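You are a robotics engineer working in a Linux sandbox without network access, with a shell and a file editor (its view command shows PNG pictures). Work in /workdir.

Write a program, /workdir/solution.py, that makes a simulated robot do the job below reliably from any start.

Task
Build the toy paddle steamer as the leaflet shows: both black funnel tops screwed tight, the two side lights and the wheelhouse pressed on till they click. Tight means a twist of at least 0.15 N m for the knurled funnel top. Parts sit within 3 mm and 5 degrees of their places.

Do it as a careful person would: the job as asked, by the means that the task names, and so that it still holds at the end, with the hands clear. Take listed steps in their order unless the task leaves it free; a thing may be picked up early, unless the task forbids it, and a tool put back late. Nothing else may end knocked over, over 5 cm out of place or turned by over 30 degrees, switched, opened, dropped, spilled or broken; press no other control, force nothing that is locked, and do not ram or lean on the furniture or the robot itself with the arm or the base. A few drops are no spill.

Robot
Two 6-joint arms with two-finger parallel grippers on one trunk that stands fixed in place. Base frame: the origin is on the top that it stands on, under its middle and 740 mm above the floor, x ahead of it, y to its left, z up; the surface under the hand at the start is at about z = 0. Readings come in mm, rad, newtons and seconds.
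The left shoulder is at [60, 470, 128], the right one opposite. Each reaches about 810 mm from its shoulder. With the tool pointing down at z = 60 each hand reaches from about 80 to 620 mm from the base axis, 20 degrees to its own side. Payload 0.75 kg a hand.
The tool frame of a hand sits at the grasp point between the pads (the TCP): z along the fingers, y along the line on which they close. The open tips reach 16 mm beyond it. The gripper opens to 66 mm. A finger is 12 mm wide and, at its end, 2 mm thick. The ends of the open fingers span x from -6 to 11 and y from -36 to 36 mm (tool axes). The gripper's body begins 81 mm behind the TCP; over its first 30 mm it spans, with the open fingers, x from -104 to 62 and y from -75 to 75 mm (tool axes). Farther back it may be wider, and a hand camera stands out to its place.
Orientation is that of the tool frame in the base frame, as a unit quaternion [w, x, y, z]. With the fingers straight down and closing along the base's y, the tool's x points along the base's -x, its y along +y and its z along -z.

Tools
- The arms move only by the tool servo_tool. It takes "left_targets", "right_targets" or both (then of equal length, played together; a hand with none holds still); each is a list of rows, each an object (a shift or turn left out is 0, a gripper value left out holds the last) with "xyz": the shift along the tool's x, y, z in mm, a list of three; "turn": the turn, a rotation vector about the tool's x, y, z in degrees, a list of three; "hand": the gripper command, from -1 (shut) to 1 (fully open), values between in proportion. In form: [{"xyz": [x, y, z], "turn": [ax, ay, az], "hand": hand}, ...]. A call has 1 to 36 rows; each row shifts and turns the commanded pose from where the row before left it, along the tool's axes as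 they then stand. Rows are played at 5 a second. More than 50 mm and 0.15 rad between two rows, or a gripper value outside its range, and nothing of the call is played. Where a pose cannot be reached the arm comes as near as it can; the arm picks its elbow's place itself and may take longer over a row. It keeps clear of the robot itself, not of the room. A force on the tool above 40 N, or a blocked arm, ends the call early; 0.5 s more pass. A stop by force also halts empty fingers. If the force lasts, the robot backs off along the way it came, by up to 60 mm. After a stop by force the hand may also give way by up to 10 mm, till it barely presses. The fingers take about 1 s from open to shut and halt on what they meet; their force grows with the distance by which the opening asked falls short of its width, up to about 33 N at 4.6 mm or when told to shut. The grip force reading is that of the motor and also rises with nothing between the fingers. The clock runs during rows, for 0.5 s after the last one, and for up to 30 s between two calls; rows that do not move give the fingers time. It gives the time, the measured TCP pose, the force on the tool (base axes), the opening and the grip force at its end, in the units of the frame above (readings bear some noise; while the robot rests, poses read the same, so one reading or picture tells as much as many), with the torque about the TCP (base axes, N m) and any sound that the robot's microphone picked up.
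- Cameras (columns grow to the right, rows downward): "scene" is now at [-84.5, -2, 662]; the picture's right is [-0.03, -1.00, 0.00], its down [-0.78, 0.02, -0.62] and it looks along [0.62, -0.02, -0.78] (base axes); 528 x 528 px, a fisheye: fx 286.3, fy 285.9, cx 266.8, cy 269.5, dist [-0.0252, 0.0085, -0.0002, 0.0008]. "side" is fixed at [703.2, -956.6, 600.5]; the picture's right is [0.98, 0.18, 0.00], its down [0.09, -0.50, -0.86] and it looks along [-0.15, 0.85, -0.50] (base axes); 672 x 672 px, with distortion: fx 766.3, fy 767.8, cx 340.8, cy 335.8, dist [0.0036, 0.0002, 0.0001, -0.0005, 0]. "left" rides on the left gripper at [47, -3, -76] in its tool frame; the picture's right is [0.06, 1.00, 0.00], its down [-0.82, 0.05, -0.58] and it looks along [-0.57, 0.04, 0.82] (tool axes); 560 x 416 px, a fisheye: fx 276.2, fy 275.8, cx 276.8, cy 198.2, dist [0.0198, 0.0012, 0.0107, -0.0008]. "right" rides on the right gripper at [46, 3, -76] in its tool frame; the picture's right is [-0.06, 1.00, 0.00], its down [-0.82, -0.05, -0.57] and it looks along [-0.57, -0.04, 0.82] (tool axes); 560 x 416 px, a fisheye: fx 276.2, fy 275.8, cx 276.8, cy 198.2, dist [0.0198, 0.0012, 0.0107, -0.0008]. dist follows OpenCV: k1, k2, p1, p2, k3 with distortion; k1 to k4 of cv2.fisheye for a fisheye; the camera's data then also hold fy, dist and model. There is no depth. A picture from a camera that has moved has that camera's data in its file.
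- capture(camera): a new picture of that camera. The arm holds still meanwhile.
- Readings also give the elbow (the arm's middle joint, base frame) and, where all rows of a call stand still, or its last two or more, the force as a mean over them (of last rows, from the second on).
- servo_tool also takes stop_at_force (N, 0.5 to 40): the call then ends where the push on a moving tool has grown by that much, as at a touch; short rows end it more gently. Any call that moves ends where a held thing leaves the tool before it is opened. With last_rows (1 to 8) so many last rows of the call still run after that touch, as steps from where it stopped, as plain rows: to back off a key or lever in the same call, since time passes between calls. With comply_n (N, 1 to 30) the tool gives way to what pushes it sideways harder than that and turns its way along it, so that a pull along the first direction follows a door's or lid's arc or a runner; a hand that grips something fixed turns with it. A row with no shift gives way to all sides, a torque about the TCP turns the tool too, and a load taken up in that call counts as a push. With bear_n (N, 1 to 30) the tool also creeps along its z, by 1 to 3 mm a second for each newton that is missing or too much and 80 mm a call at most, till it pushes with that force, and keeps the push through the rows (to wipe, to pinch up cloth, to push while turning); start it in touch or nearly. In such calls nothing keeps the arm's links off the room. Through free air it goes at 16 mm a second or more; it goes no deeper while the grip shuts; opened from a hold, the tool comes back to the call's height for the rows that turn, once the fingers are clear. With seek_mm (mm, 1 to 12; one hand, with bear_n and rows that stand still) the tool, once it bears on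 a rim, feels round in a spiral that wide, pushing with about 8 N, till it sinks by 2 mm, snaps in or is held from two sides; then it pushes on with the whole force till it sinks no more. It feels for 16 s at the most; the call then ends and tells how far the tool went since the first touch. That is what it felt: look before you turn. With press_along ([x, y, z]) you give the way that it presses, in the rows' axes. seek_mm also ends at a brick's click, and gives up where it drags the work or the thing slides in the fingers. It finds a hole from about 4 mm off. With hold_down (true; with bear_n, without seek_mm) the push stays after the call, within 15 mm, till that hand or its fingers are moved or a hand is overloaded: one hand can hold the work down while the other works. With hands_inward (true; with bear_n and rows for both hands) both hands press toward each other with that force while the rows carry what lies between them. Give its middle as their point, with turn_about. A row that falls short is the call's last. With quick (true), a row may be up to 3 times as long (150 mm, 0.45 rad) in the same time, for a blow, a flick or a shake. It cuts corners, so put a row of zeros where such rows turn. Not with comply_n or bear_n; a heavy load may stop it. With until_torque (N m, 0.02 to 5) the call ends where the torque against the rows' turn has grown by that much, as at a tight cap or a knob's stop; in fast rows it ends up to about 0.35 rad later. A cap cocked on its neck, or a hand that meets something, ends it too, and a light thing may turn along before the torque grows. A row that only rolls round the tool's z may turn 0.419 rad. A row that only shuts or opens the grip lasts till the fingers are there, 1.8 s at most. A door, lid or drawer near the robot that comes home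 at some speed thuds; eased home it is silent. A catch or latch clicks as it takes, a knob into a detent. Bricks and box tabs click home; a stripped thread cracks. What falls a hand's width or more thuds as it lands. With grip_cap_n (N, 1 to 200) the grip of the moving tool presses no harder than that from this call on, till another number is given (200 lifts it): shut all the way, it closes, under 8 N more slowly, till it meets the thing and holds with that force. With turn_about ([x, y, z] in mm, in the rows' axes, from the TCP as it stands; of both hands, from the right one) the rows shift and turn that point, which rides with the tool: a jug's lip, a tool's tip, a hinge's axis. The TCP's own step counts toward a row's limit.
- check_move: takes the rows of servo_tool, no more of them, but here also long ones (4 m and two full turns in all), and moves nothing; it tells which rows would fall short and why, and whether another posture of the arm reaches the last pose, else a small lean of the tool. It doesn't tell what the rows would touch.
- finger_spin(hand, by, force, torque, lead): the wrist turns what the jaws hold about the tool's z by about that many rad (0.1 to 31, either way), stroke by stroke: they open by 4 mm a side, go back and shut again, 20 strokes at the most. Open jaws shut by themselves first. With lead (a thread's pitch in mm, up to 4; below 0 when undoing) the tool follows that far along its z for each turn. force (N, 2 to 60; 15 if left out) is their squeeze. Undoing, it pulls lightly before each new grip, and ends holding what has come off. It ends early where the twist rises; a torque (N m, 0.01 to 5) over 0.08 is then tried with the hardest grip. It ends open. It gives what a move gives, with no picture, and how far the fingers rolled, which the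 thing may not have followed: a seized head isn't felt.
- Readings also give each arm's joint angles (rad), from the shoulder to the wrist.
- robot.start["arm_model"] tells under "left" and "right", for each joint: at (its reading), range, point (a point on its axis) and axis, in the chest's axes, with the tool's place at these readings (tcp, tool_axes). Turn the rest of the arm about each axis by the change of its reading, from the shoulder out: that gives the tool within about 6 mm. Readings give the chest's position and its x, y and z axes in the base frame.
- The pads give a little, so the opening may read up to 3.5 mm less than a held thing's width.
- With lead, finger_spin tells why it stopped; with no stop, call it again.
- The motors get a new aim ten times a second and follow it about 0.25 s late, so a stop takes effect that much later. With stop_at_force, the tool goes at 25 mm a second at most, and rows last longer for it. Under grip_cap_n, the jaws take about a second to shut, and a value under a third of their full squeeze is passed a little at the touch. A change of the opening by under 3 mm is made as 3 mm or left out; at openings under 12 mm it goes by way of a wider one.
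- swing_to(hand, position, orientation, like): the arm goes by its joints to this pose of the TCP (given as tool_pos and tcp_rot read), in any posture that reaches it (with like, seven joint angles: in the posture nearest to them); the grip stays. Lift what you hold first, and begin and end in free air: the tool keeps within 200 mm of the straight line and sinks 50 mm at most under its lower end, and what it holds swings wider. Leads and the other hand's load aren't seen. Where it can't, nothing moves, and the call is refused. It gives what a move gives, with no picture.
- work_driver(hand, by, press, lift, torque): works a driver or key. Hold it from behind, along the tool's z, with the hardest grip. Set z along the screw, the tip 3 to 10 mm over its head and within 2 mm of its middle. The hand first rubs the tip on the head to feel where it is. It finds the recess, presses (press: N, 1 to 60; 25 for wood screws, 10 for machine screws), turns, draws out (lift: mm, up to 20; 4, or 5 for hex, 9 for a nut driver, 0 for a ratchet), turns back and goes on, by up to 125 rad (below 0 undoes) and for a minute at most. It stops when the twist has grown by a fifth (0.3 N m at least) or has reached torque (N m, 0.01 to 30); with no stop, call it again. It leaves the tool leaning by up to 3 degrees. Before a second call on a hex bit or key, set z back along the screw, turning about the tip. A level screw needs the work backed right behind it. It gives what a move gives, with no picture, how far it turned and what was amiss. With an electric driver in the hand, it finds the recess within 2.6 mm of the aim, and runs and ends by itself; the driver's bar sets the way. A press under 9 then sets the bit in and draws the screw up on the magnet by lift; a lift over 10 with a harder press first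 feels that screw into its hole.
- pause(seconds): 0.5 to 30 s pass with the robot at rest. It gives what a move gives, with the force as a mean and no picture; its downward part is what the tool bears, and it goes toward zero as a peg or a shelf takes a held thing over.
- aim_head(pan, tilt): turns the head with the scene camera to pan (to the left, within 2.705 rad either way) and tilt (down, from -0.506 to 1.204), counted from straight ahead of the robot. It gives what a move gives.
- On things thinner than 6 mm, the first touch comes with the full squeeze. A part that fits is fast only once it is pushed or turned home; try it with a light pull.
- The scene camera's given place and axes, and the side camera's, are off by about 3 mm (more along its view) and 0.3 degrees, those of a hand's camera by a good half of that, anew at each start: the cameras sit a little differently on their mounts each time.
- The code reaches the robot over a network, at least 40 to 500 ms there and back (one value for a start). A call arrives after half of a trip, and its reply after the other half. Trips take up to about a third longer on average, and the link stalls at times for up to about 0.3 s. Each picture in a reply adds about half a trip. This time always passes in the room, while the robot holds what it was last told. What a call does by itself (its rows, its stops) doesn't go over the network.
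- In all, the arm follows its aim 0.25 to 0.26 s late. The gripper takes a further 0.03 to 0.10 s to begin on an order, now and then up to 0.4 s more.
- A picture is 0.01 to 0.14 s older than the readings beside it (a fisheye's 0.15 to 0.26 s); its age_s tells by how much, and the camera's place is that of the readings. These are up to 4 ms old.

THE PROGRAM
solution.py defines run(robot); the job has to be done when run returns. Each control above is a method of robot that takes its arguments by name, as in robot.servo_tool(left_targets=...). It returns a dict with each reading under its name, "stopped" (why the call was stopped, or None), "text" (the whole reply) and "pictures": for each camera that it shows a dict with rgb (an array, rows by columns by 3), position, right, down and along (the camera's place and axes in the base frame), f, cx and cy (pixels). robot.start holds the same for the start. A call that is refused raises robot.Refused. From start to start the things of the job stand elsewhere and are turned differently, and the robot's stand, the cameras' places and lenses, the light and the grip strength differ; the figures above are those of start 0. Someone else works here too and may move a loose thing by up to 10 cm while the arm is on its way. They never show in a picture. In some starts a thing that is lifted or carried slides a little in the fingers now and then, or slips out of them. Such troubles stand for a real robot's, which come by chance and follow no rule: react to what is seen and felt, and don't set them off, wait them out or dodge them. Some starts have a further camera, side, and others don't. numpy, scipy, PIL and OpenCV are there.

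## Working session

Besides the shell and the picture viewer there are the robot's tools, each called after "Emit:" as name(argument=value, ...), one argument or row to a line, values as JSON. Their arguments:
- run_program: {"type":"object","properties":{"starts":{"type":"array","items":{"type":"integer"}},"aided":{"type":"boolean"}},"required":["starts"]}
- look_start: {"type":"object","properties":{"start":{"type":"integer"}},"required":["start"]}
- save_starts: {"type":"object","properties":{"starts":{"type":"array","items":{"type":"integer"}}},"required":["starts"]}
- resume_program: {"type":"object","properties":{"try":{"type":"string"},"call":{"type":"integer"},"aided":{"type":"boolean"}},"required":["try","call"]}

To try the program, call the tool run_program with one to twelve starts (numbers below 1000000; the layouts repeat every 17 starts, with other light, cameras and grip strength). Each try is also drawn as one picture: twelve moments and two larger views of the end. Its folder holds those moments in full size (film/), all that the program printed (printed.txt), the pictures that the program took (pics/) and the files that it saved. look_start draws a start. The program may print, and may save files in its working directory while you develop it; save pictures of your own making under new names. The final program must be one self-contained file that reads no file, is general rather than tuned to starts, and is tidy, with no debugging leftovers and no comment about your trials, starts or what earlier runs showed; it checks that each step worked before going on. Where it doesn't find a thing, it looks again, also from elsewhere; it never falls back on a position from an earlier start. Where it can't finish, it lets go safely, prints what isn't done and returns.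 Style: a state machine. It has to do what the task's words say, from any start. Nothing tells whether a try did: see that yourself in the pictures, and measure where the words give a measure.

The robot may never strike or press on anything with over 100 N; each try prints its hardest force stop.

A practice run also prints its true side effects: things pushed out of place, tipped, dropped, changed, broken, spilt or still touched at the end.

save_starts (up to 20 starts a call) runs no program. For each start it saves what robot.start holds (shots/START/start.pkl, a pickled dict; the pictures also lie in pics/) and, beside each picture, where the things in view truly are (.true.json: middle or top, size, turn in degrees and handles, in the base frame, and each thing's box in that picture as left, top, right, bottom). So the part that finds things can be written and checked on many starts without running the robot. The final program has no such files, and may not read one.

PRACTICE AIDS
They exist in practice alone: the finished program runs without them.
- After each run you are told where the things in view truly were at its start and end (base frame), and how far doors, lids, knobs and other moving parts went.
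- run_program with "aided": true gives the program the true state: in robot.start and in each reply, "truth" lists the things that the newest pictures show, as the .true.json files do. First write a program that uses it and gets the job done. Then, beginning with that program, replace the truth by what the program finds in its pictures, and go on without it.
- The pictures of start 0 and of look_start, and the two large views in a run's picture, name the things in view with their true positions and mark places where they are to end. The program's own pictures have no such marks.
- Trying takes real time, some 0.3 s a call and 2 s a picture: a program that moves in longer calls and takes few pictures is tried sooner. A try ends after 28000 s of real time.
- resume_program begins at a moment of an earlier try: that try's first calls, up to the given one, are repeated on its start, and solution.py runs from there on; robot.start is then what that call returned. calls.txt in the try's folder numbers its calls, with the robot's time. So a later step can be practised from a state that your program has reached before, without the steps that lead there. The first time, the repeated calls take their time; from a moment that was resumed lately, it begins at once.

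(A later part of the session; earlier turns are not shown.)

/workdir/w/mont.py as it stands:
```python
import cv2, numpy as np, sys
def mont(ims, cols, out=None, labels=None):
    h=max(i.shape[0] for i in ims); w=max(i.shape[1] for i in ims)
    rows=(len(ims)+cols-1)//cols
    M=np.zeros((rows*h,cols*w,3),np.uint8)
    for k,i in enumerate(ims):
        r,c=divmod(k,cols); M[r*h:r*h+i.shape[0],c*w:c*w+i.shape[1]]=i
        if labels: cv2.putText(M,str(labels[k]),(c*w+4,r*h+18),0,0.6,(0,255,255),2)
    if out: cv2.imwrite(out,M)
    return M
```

View /workdir/w/side_a.png

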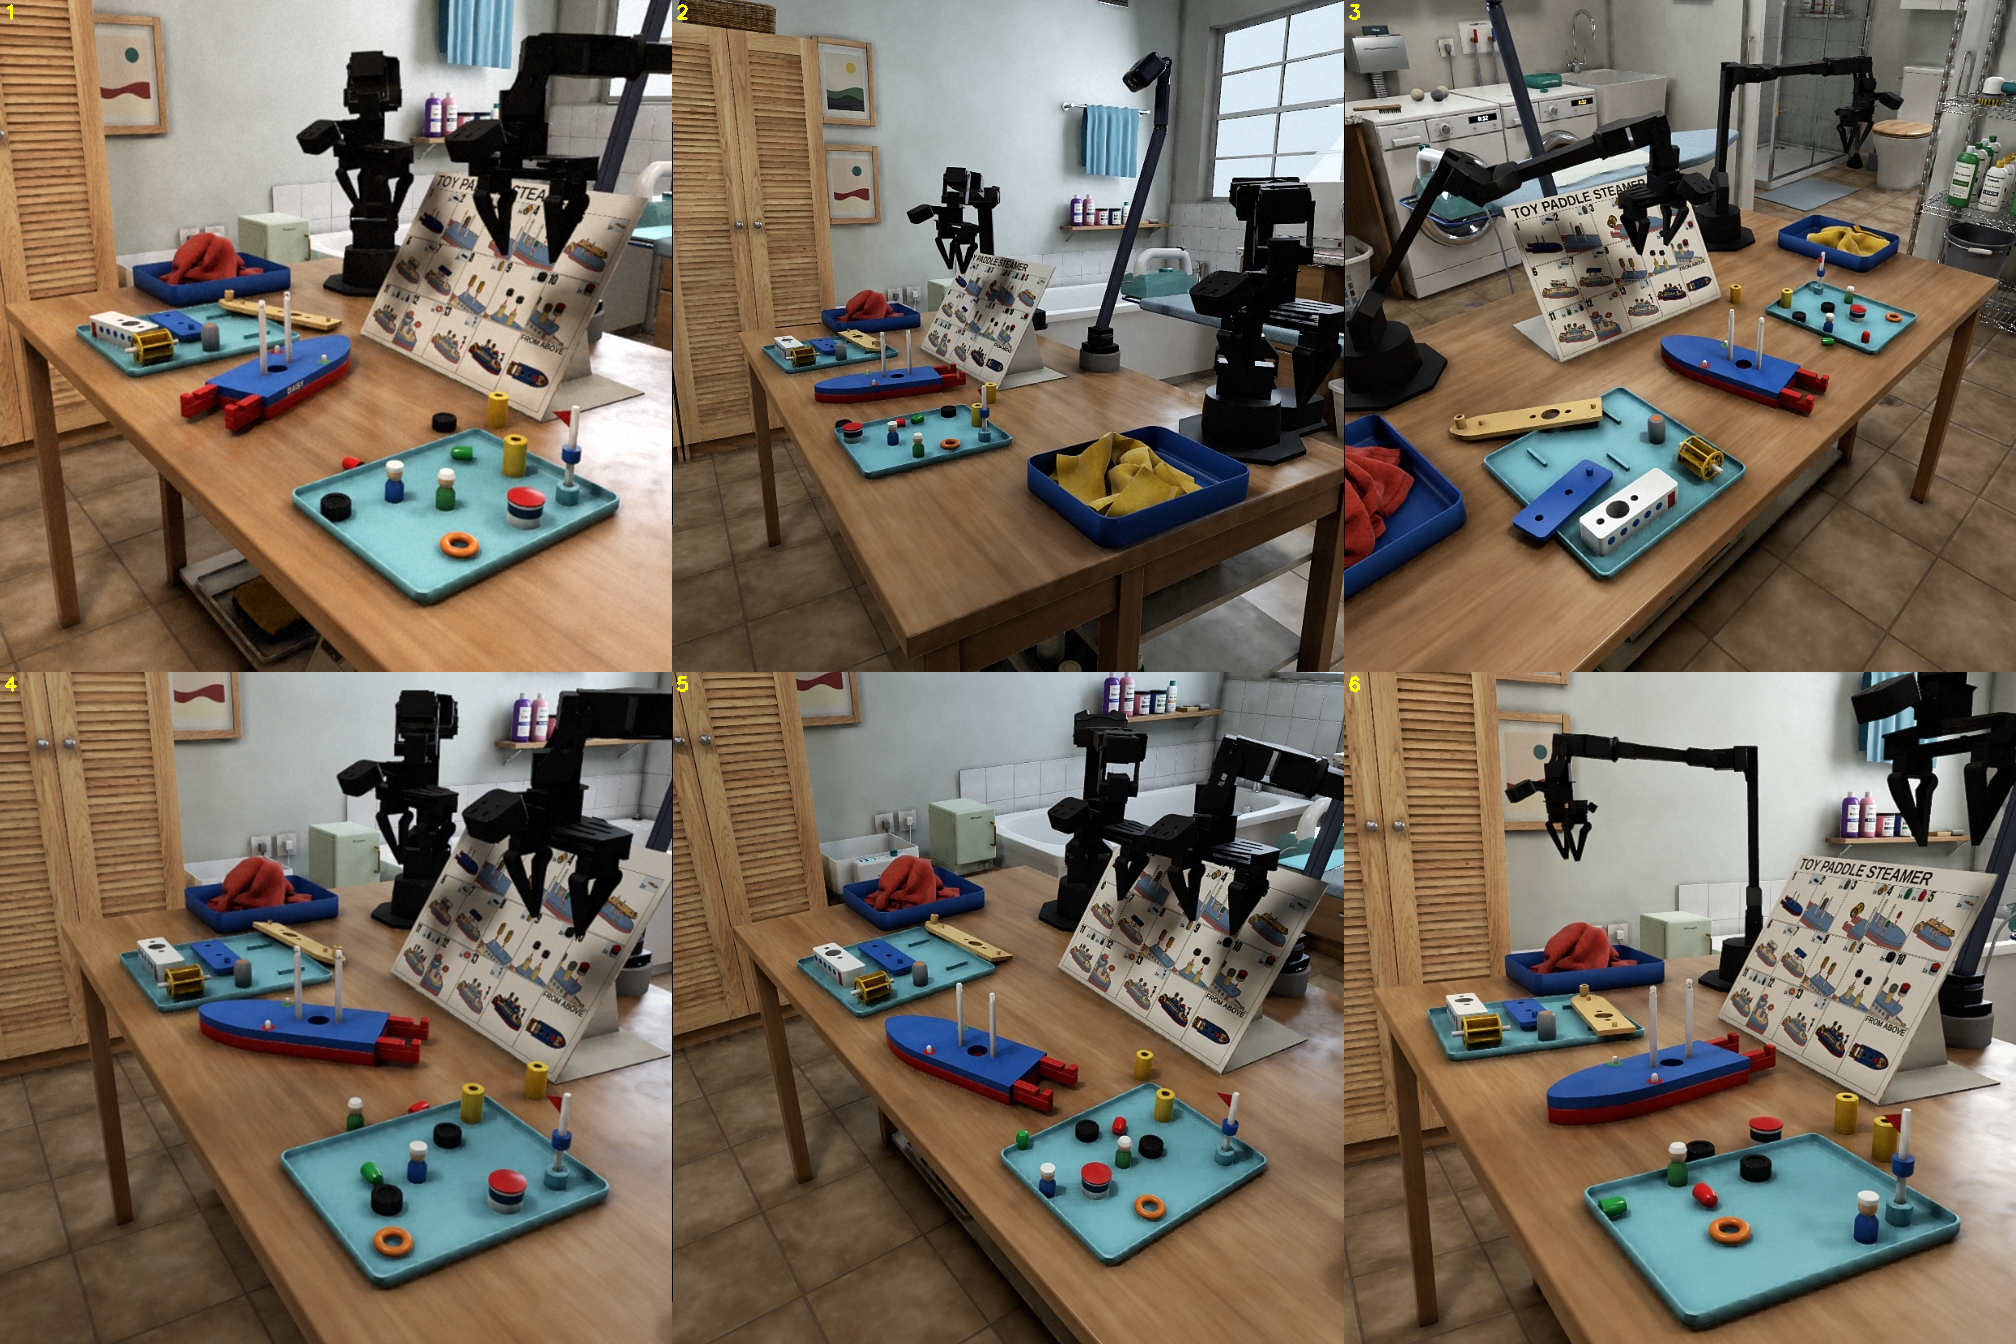

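View /workdir/w/side_b.png

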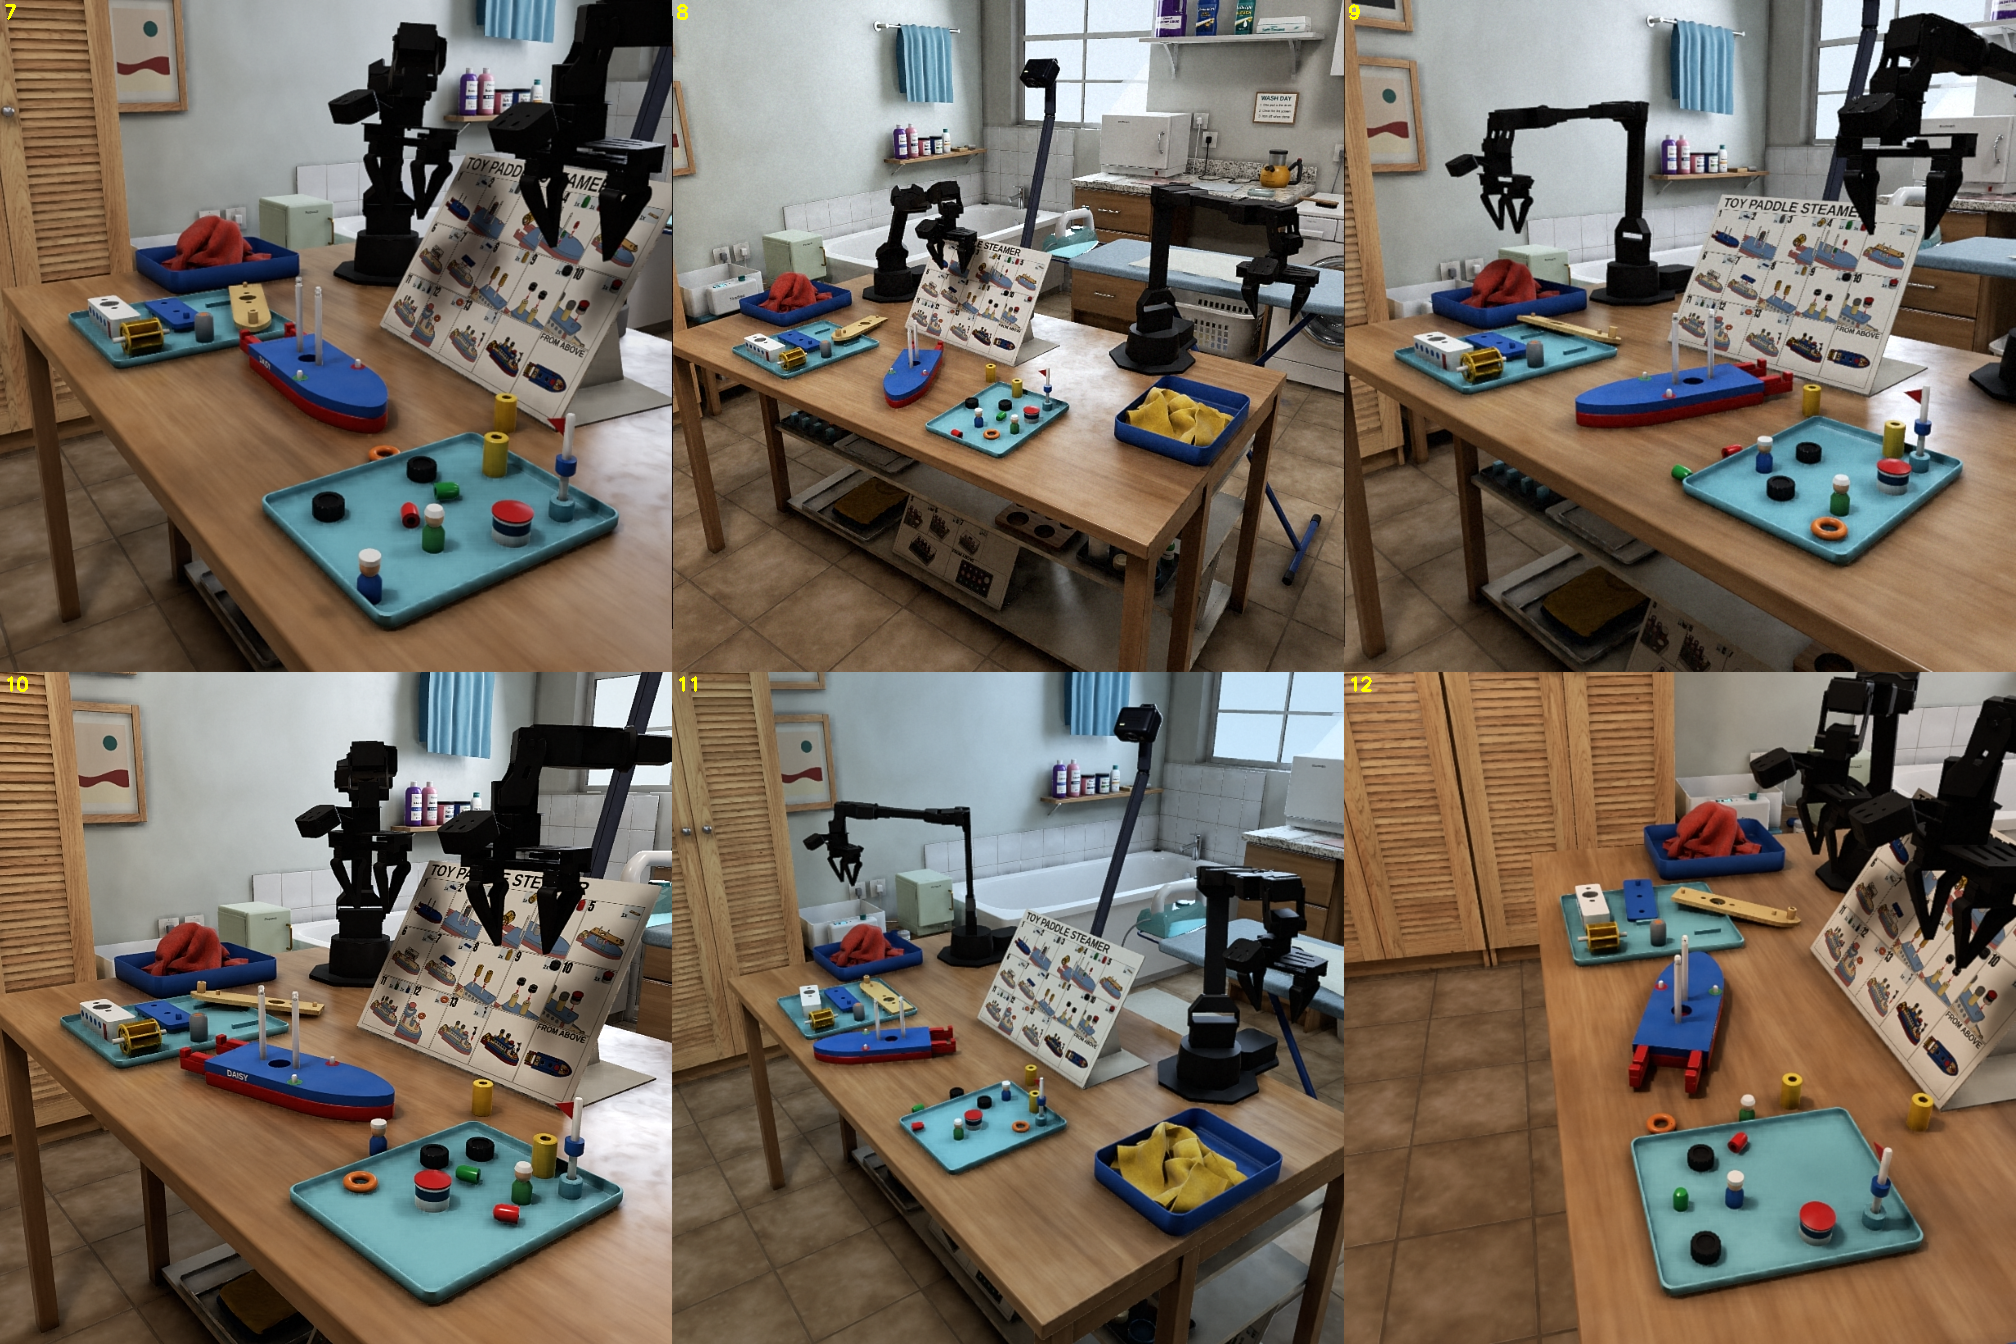

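View /workdir/w/side_c.png

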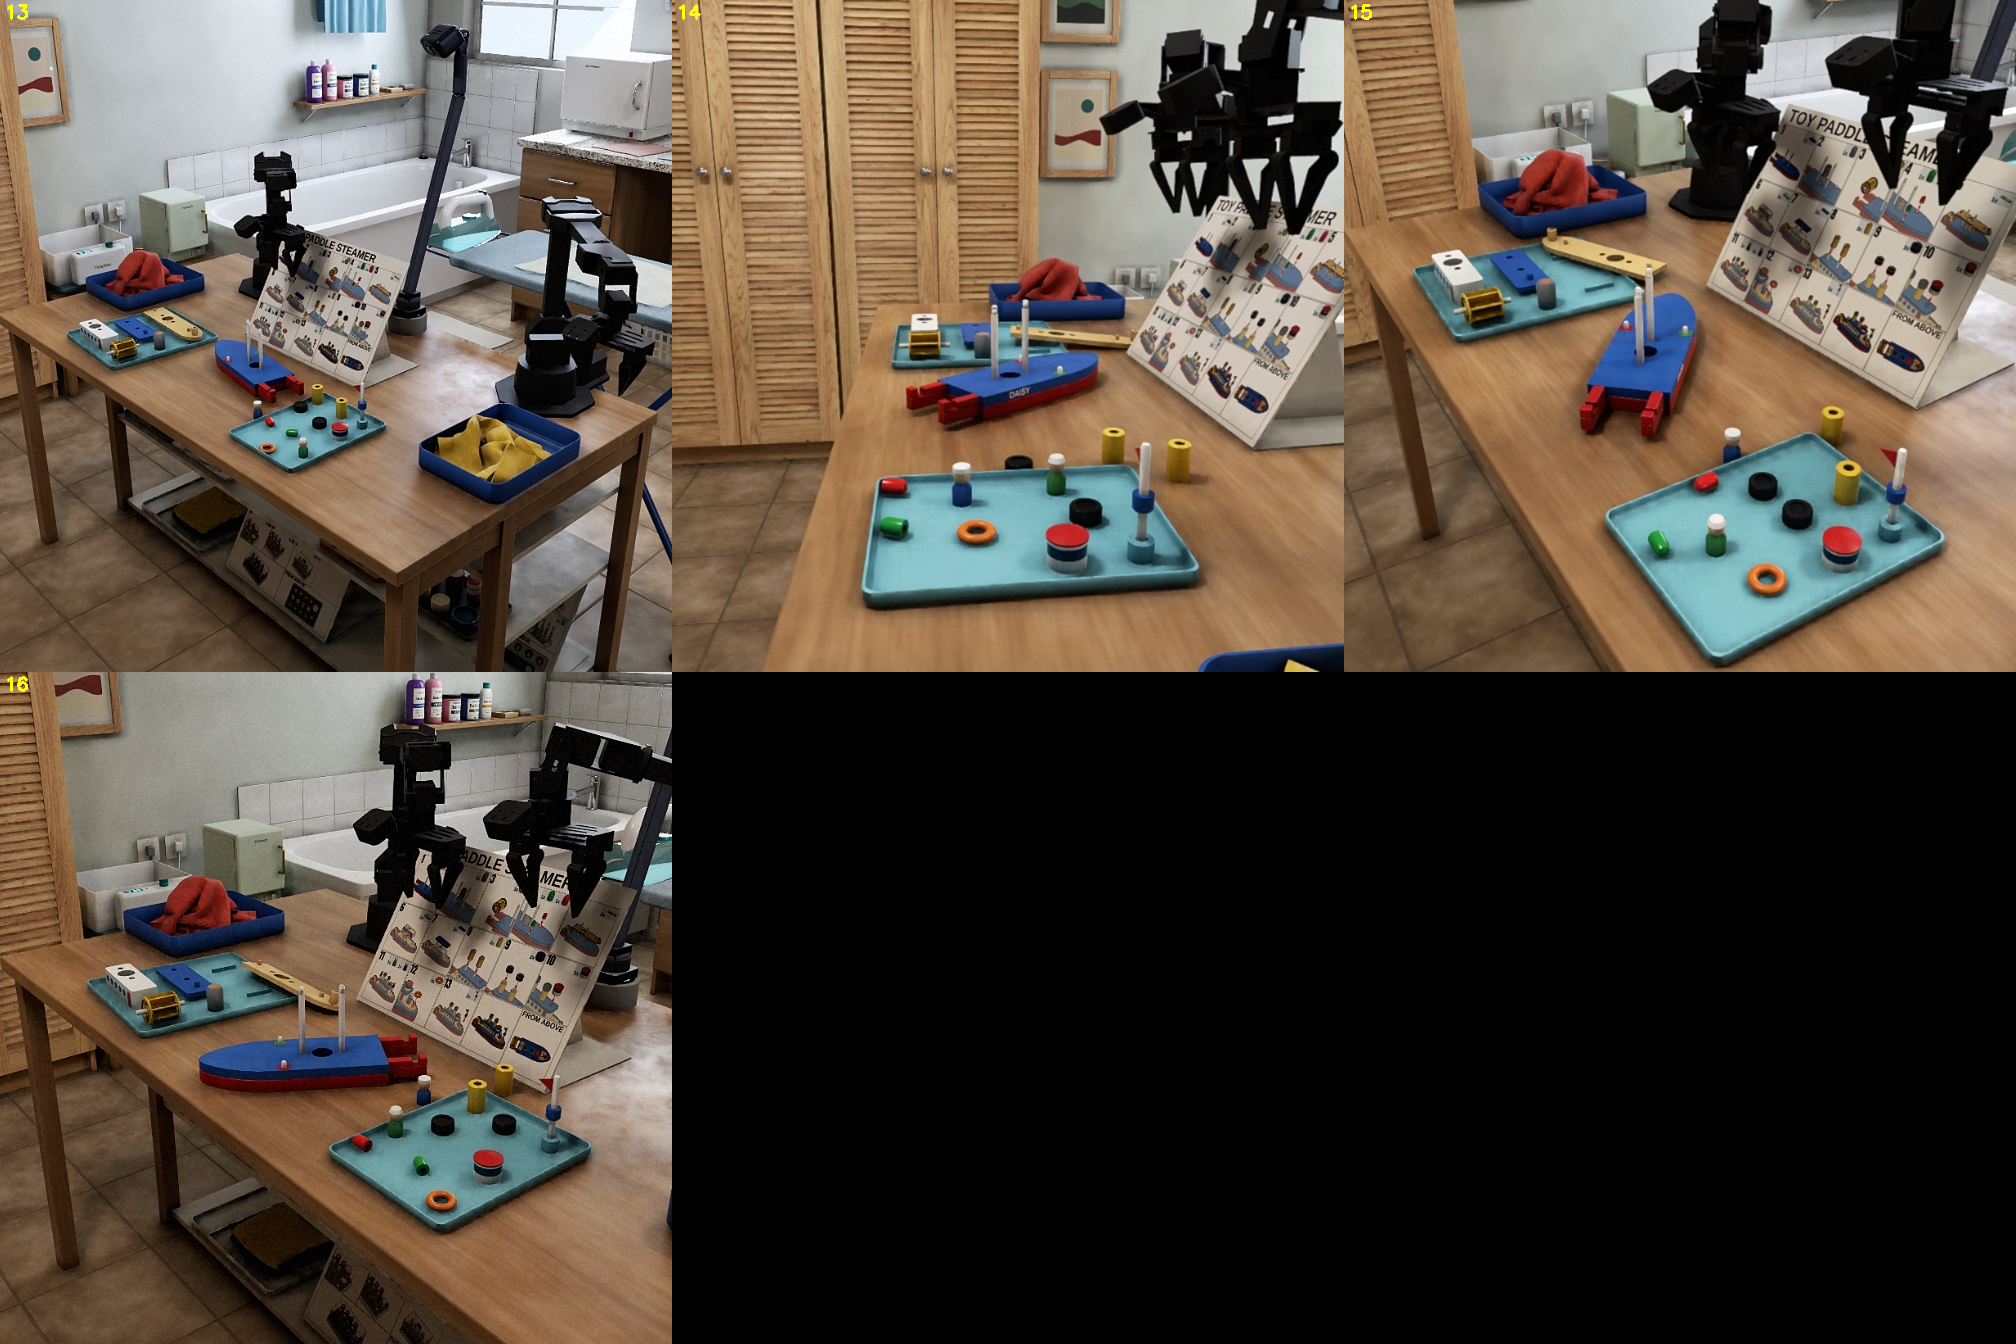

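```bash
cd /workdir; python3 - <<'E'
import json,glob,pickle,collections
al=collections.defaultdict(list)
for s in range(17):
    th={}
    for f in glob.glob(f'/workdir/shots/{s}/pics/*.true.json'):
        for t in json.load(open(f))['things']:
            th[(t['name'],tuple(t['centre']))]=t
    for k in sorted(th):
        t=th[k]; al[t['name']].append((s,[int(v) for v in t['centre']],int(t['yaw']),t['tilt']))
    st=pickle.load(open(f'shots/{s}/start.pkl','rb'))
    print(s,st['left_tool_pos'],st['right_tool_pos'],st['chest position'],st['head pan, tilt'],st['arm_model']['left']['point'][1],st['pictures']['scene']['position'],list(st['pictures']))
for n,v in al.items():
    print(n); print('   ','; '.join(f'{s}:{c[0]},{c[1]},{c[2]} y{y} t{t}' for s,c,y,t in v))
E
```

```text
0 [268.8, 767.0, 213.0] [344.9, -66.4, 221.1] [-0.1, -0.0, 128.3] [-0.026, 0.901] [60.0, 470.0, 0.0] [-84.5  -2.  662. ] ['scene', 'right', 'left', 'side']
1 [364.6, 203.4, 222.7] [337.6, -97.8, 221.6] [0.0, 0.1, 128.1] [-0.267, 1.005] [60.0, 470.0, 0.0] [-93.2 -18.3 654.3] ['scene', 'right', 'left', 'side']
2 [332.1, 710.2, 212.6] [319.1, -149.7, 262.2] [-0.2, 0.1, 127.9] [-0.377, 0.777] [60.0, 470.0, 0.0] [-84.1 -30.  671.7] ['scene', 'right', 'left', 'side']
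3 [282.9, 757.4, 244.6] [346.9, -55.7, 220.5] [0.0, -0.0, 127.8] [-0.194, 0.471] [60.0, 470.0, 0.0] [-70.2 -17.6 698.4] ['scene', 'right', 'left', 'side']
4 [360.5, 210.5, 222.5] [337.7, -97.5, 221.4] [0.0, 0.0, 128.0] [-0.262, 0.742] [60.0, 470.0, 0.0] [-79.6 -21.6 674.6] ['scene', 'right', 'left', 'side']
5 [339.4, 96.8, 242.5] [326.7, -131.4, 222.4] [0.1, -0.0, 127.9] [-0.229, 1.0] [60.0, 470.0, 0.0] [-92.2 -15.8 654.8] ['scene', 'right', 'left', 'side']
6 [283.6, 212.2, 319.3] [366.9, -665.7, 255.3] [0.2, -0.1, 128.0] [-0.162, 0.637] [60.0, 470.0, 0.0] [-73.9 -14.1 683.6] ['scene', 'right', 'left', 'side']
7 [340.2, 242.9, 223.4] [346.3, -59.5, 221.0] [-0.0, 0.0, 128.1] [0.218, 1.201] [60.0, 470.0, 0.0] [-105.4   12.1  642.2] ['scene', 'right', 'left', 'side']
8 [229.3, 786.1, 235.7] [286.4, -10.5, 220.8] [-0.1, -0.1, 128.0] [-0.157, 0.925] [60.0, 470.0, 0.0] [-86.8 -11.7 660.2] ['scene', 'right', 'left', 'side']
9 [407.9, 383.3, 269.1] [394.6, -470.1, 202.1] [-0.1, -0.0, 128.1] [-0.213, 0.524] [60.0, 470.0, 0.0] [-71.6 -19.2 693.7] ['scene', 'right', 'left', 'side']
10 [366.6, 199.7, 222.5] [333.7, -110.5, 222.1] [-0.2, -0.0, 128.0] [-0.25, 0.852] [60.0, 470.0, 0.0] [-84.3 -19.3 665.8] ['scene', 'right', 'left', 'side']
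11 [210.3, 690.4, 282.5] [374.4, -652.6, 251.8] [0.0, 0.1, 127.9] [0.264, 1.028] [60.0, 470.0, 0.0] [-94.4  17.7 652.9] ['scene', 'right', 'left', 'side']
12 [341.4, 241.9, 250.5] [341.3, -85.2, 221.2] [-0.1, 0.0, 128.0] [-0.389, 0.894] [60.0, 470.0, 0.0] [-89.8 -28.8 662.5] ['scene', 'right', 'left', 'side']
13 [297.5, 744.4, 213.4] [340.5, -87.5, 221.1] [-0.1, 0.0, 127.8] [-0.393, 0.637] [60.0, 470.0, 0.0] [-79.4 -33.4 683.6] ['scene', 'right', 'left', 'side']
14 [290.5, 202.4, 269.6] [273.5, -89.6, 263.6] [-0.0, -0.0, 128.0] [0.044, 0.843] [60.0, 470.0, 0.0] [-81.6   3.5 666.3] ['scene', 'right', 'left', 'side']
15 [325.6, 264.1, 287.6] [348.8, -40.6, 220.4] [-0.1, -0.0, 128.0] [-0.115, 0.785] [60.0, 470.0, 0.0] [-79.2  -9.3 671. ] ['scene', 'right', 'left', 'side']
16 [330.5, 124.6, 265.9] [333.1, -112.1, 221.5] [0.0, -0.4, 128.2] [-0.22, 0.862] [60.0, 470.0, 0.0] [-84.2 -16.9 665. ] ['scene', 'right', 'left', 'side']
cabin roof
    0:531,-401,21 y90 t0; 1:537,-393,21 y90 t0; 2:552,-503,21 y94 t0; 3:552,-438,22 y100 t2; 4:537,-393,21 y90 t0; 5:542,-497,21 y93 t0; 6:544,-403,21 y86 t0; 7:537,-393,21 y90 t0; 8:538,-343,21 y85 t0; 9:539,-294,21 y88 t0; 10:530,-403,21 y90 t0; 11:538,-354,21 y87 t0; 12:546,-431,20 y-95 t6; 13:538,-440,21 y86 t0; 14:537,-393,21 y90 t0; 15:539,-338,21 y88 t0; 16:539,-496,21 y84 t0
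flag mast
    0:458,357,54 y90 t0; 1:458,357,54 y90 t0; 2:458,257,54 y90 t0; 3:458,357,54 y90 t0; 4:458,357,54 y90 t0; 5:458,257,54 y90 t0; 6:458,357,54 y90 t0; 7:458,357,54 y90 t0; 8:458,407,54 y90 t0; 9:458,457,54 y90 t0; 10:458,357,54 y90 t0; 11:458,407,54 y90 t0; 12:440,361,54 y90 t0; 13:458,307,54 y90 t0; 14:458,357,54 y90 t0; 15:458,407,54 y90 t0; 16:458,257,54 y90 t0
green side light
    0:581,357,12 y153 t90; 1:481,233,12 y135 t90; 2:533,126,12 y169 t90; 3:592,175,8 y-138 t90; 4:612,271,12 y-95 t90; 5:643,97,17 y135 t0; 6:665,236,12 y86 t90; 7:524,278,12 y-1 t90; 8:557,353,12 y96 t90; 9:657,282,8 y-93 t90; 10:519,279,12 y114 t90; 11:629,230,8 y178 t90; 12:624,299,16 y90 t0; 13:588,238,12 y132 t90; 14:661,295,12 y132 t90; 15:653,312,12 y-105 t90; 16:614,193,12 y70 t90
knurled funnel top
    0:534,306,12 y-166 t0; 0:631,244,12 y57 t0; 1:435,156,8 y50 t0; 1:657,246,12 y103 t0; 2:464,118,12 y-141 t0; 2:657,80,8 y-56 t0; 3:498,215,12 y131 t0; 3:519,295,12 y90 t0; 4:508,248,12 y57 t0; 4:620,310,12 y171 t0; 5:519,195,12 y90 t0; 5:564,127,12 y-89 t0; 6:519,233,12 y90 t0; 6:546,174,8 y29 t0; 7:519,233,12 y90 t0; 7:633,243,12 y86 t0; 8:509,330,12 y-120 t0; 8:544,264,12 y143 t0; 9:523,353,12 y159 t0; 9:615,381,12 y31 t0; 10:469,250,12 y62 t0; 10:519,233,12 y90 t0; 11:511,291,12 y28 t0; 11:536,226,8 y-57 t0; 12:590,245,12 y56 t0; 12:613,361,12 y168 t0; 13:502,165,12 y106 t0; 13:519,245,12 y90 t0; 14:489,290,12 y157 t0; 14:535,177,8 y3 t0; 15:519,345,12 y90 t0; 15:523,294,12 y0 t0; 16:468,191,12 y165 t0; 16:530,144,12 y42 t0
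life ring
    0:576,241,9 y177 t0; 1:602,356,9 y-40 t0; 2:521,251,9 y163 t0; 3:642,357,9 y90 t0; 4:642,357,9 y90 t0; 5:589,263,9 y15 t0; 6:595,309,9 y-180 t0; 7:524,177,5 y-20 t0; 8:622,379,9 y-92 t0; 9:642,457,9 y90 t0; 10:610,223,9 y134 t0; 11:499,398,9 y-76 t0; 12:621,175,5 y-164 t0; 13:659,249,9 y-59 t0; 14:589,307,9 y-96 t0; 15:592,394,9 y83 t0; 16:642,257,9 y90 t0
paddle wheel
    0:627,-280,27 y90 t90; 1:632,-272,27 y90 t90; 2:637,-375,27 y94 t90; 3:642,-265,27 y88 t90; 4:632,-272,27 y90 t90; 5:629,-370,27 y93 t90; 6:647,-288,27 y86 t90; 7:632,-272,27 y90 t90; 8:644,-231,27 y85 t90; 9:638,-176,27 y88 t90; 10:626,-282,27 y90 t90; 11:640,-239,27 y87 t90; 12:635,-272,27 y91 t90; 13:640,-326,27 y86 t90; 14:632,-272,27 y90 t90; 15:638,-221,27 y88 t90; 16:645,-385,27 y84 t90
red side light
    0:615,361,12 y22 t90; 1:590,180,8 y100 t90; 2:567,125,12 y-172 t90; 3:642,233,16 y90 t0; 4:504,185,8 y-171 t90; 5:526,144,12 y-150 t90; 6:587,258,12 y-3 t90; 7:578,291,12 y47 t90; 8:666,323,12 y174 t90; 9:575,283,8 y-10 t90; 10:544,351,12 y126 t90; 11:659,289,12 y-14 t90; 12:542,229,12 y33 t90; 13:593,176,12 y-109 t90; 14:661,217,12 y6 t90; 15:570,259,12 y-176 t90; 16:637,112,12 y100 t90
steamer cabin
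    0:626,-412,21 y90 t0; 1:632,-393,21 y-76 t0; 2:647,-506,21 y94 t0; 3:637,-396,21 y88 t0; 4:632,-404,21 y90 t0; 5:637,-502,21 y93 t0; 6:638,-420,21 y86 t0; 7:632,-404,21 y90 t0; 8:631,-363,21 y85 t0; 9:634,-308,21 y88 t0; 10:625,-414,21 y90 t0; 11:616,-375,21 y73 t0; 12:639,-404,21 y91 t0; 13:632,-458,21 y86 t0; 14:632,-404,21 y90 t0; 15:634,-352,21 y88 t0; 16:632,-517,21 y84 t0
steamer deck
    0:432,-399,27 y85 t1; 1:363,-365,24 y-62 t7; 2:449,-501,27 y96 t1; 3:368,-374,24 y-129 t7; 4:373,-397,23 y100 t13; 5:373,-488,22 y-82 t13; 6:444,-343,27 y-99 t1; 7:422,-356,27 y68 t2; 8:379,-287,26 y17 t6; 9:378,-290,24 y99 t13; 10:368,-380,26 y-46 t7; 11:444,-307,26 y-91 t0; 12:375,-358,25 y148 t6; 13:448,-399,26 y86 t0; 14:360,-345,25 y171 t5; 15:408,-323,28 y-66 t0; 16:401,-353,26 y93 t18
steamer funnel
    0:389,209,20 y140 t0; 0:458,233,24 y90 t0; 1:374,185,20 y-7 t0; 1:457,287,24 y-179 t0; 2:353,83,20 y141 t0; 2:437,190,24 y77 t0; 3:342,197,20 y151 t0; 3:441,250,24 y58 t0; 4:355,210,20 y153 t0; 4:458,223,24 y-18 t0; 5:409,69,20 y47 t0; 5:458,156,24 y-30 t0; 6:370,184,20 y-175 t0; 6:379,254,20 y-125 t0; 7:368,191,20 y159 t0; 7:453,265,24 y-108 t0; 8:409,212,20 y30 t0; 8:445,316,24 y-95 t0; 9:396,271,20 y64 t0; 9:444,418,24 y113 t0; 10:378,168,20 y-16 t0; 10:446,315,24 y-40 t0; 11:380,269,20 y89 t0; 11:439,363,24 y146 t0; 12:324,236,20 y100 t0; 12:459,168,20 y-1 t0; 13:453,163,24 y88 t0; 13:458,245,24 y90 t0; 14:373,207,20 y176 t0; 14:432,167,20 y156 t0; 15:403,259,20 y-133 t0; 15:458,345,24 y90 t0; 16:389,118,20 y-147 t0; 16:458,133,24 y90 t0
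steamer hull
    0:524,-23,68 y143 t0; 1:524,-70,68 y-157 t0; 2:510,-86,68 y-8 t0; 3:528,-37,68 y-169 t0; 4:530,-45,68 y-43 t0; 5:600,-97,68 y-68 t0; 6:492,-16,68 y11 t0; 7:485,-34,68 y86 t0; 8:509,52,68 y30 t0; 9:493,121,68 y-19 t0; 10:526,-34,68 y108 t0; 11:567,-39,68 y-25 t0; 12:550,-28,68 y-112 t0; 13:469,-45,68 y-99 t0; 14:503,-79,68 y-145 t0; 15:499,14,68 y-132 t0; 16:562,-90,68 y-31 t0
toy boiler
    0:532,-278,25 y90 t0; 1:537,-270,25 y90 t0; 2:542,-380,25 y94 t0; 3:547,-259,25 y88 t0; 4:537,-270,25 y90 t0; 5:534,-374,25 y93 t0; 6:552,-280,25 y86 t0; 7:537,-270,25 y90 t0; 8:549,-220,25 y85 t0; 9:543,-171,25 y88 t0; 10:531,-280,25 y90 t0; 11:545,-231,25 y87 t0; 12:540,-272,25 y91 t0; 13:546,-318,25 y86 t0; 14:537,-270,25 y90 t0; 15:543,-215,25 y88 t0; 16:551,-374,25 y84 t0
toy captain
    0:486,177,19 y-132 t0; 1:593,255,23 y121 t0; 2:601,190,23 y-131 t0; 3:566,219,23 y-103 t0; 4:571,286,23 y-130 t0; 5:666,177,23 y170 t0; 6:500,364,23 y-122 t0; 7:667,359,23 y-148 t0; 8:603,331,23 y-169 t0; 9:581,333,23 y90 t0; 10:547,175,19 y-40 t0; 11:461,295,23 y-113 t0; 12:569,306,23 y-55 t0; 13:586,125,19 y64 t0; 14:598,242,23 y-150 t0; 15:517,230,19 y-79 t0; 16:494,71,19 y83 t0
toy sailor
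    0:524,225,23 y-68 t0; 1:562,295,23 y134 t0; 2:581,257,23 y90 t0; 3:533,362,23 y-101 t0; 4:580,178,19 y154 t0; 5:562,191,23 y-161 t0; 6:590,210,23 y-167 t0; 7:585,333,23 y5 t0; 8:581,407,23 y90 t0; 9:601,443,23 y163 t0; 10:504,336,23 y-6 t0; 11:610,355,23 y100 t0; 12:520,189,19 y3 t0; 13:620,312,23 y12 t0; 14:505,230,23 y-115 t0; 15:608,337,23 y21 t0; 16:583,114,23 y-97 t0
```

```bash
cd /workdir/w; cat > geo.py <<'E'
import numpy as np, cv2, pickle, json
from scipy.spatial.transform import Rotation as Rot
def start(s): return pickle.load(open(f'/workdir/shots/{s}/start.pkl','rb'))
def camR(p): 
    R=np.array([p['right'],p['down'],p['along']],float).T
    u,_,vt=np.linalg.svd(R); return u@vt
def K(p): return np.array([[p['f'],0,p['cx']],[0,p.get('fy',p['f']),p['cy']],[0,0,1.]])
def rays(p,uv):
    uv=np.asarray(uv,float).reshape(-1,1,2)
    if p.get('model')=='fisheye': n=cv2.fisheye.undistortPoints(uv,K(p),np.array(p['dist'],float))
    else: n=cv2.undistortPoints(uv,K(p),np.array(p['dist'],float))
    n=n.reshape(-1,2); d=np.c_[n,np.ones(len(n))]@camR(p).T
    return d/np.linalg.norm(d,axis=1,keepdims=True)
def onz(p,uv,z):
    d=rays(p,uv); o=np.array(p['position'],float)
    return o+d*((z-o[2])/d[:,2:3])
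def proj(p,X):
    c=(np.asarray(X,float).reshape(-1,3)-p['position'])@camR(p)
    if p.get('model')=='fisheye':
        r=np.hypot(c[:,0],c[:,1]); th=np.arctan2(r,c[:,2]); k=p['dist']
        td=th*(1+k[0]*th**2+k[1]*th**4+k[2]*th**6+k[3]*th**8); s=td/np.maximum(r,1e-9)
        return np.c_[p['f']*c[:,0]*s+p['cx'],p['fy']*c[:,1]*s+p['cy']]
    return cv2.projectPoints(c,np.zeros(3),np.zeros(3),K(p),np.array(p['dist'],float))[0].reshape(-1,2)
def tri(obs):
    A=np.zeros((3,3));b=np.zeros(3)
    for p,uv in obs:
        d=rays(p,uv)[0];M=np.eye(3)-np.outer(d,d);A+=M;b+=M@p['position']
    return np.linalg.solve(A,b)
E
python3 -c "
from geo import *
from mont import *
s=start(0);P=s['pictures']
print(onz(P['side'],[(119,408),(257,283),(2,385)],0))
print(tri([(P['side'],(168,123)),(P['scene'],(161,295))]))
print(onz(P['scene'],[(165,361),(335,386)],0))
ims=[cv2.imread(f'../shots/{i}/pics/000_scene.png') for i in range(17)]
mont(ims[:12],4,'scene_a.png',range(12))
"

```

```text
[[ 2.63465467e+02 -1.83193450e+02 -1.13686838e-13]
 [ 3.44220581e+02  2.13405325e+02  0.00000000e+00]
 [ 7.91351665e+01 -1.60132438e+02  0.00000000e+00]]
[202.77831965 191.35006875 263.94278898]
[[ 152.46811365  248.34271312    0.        ]
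 [  82.25438479 -168.59781287    0.        ]]
```

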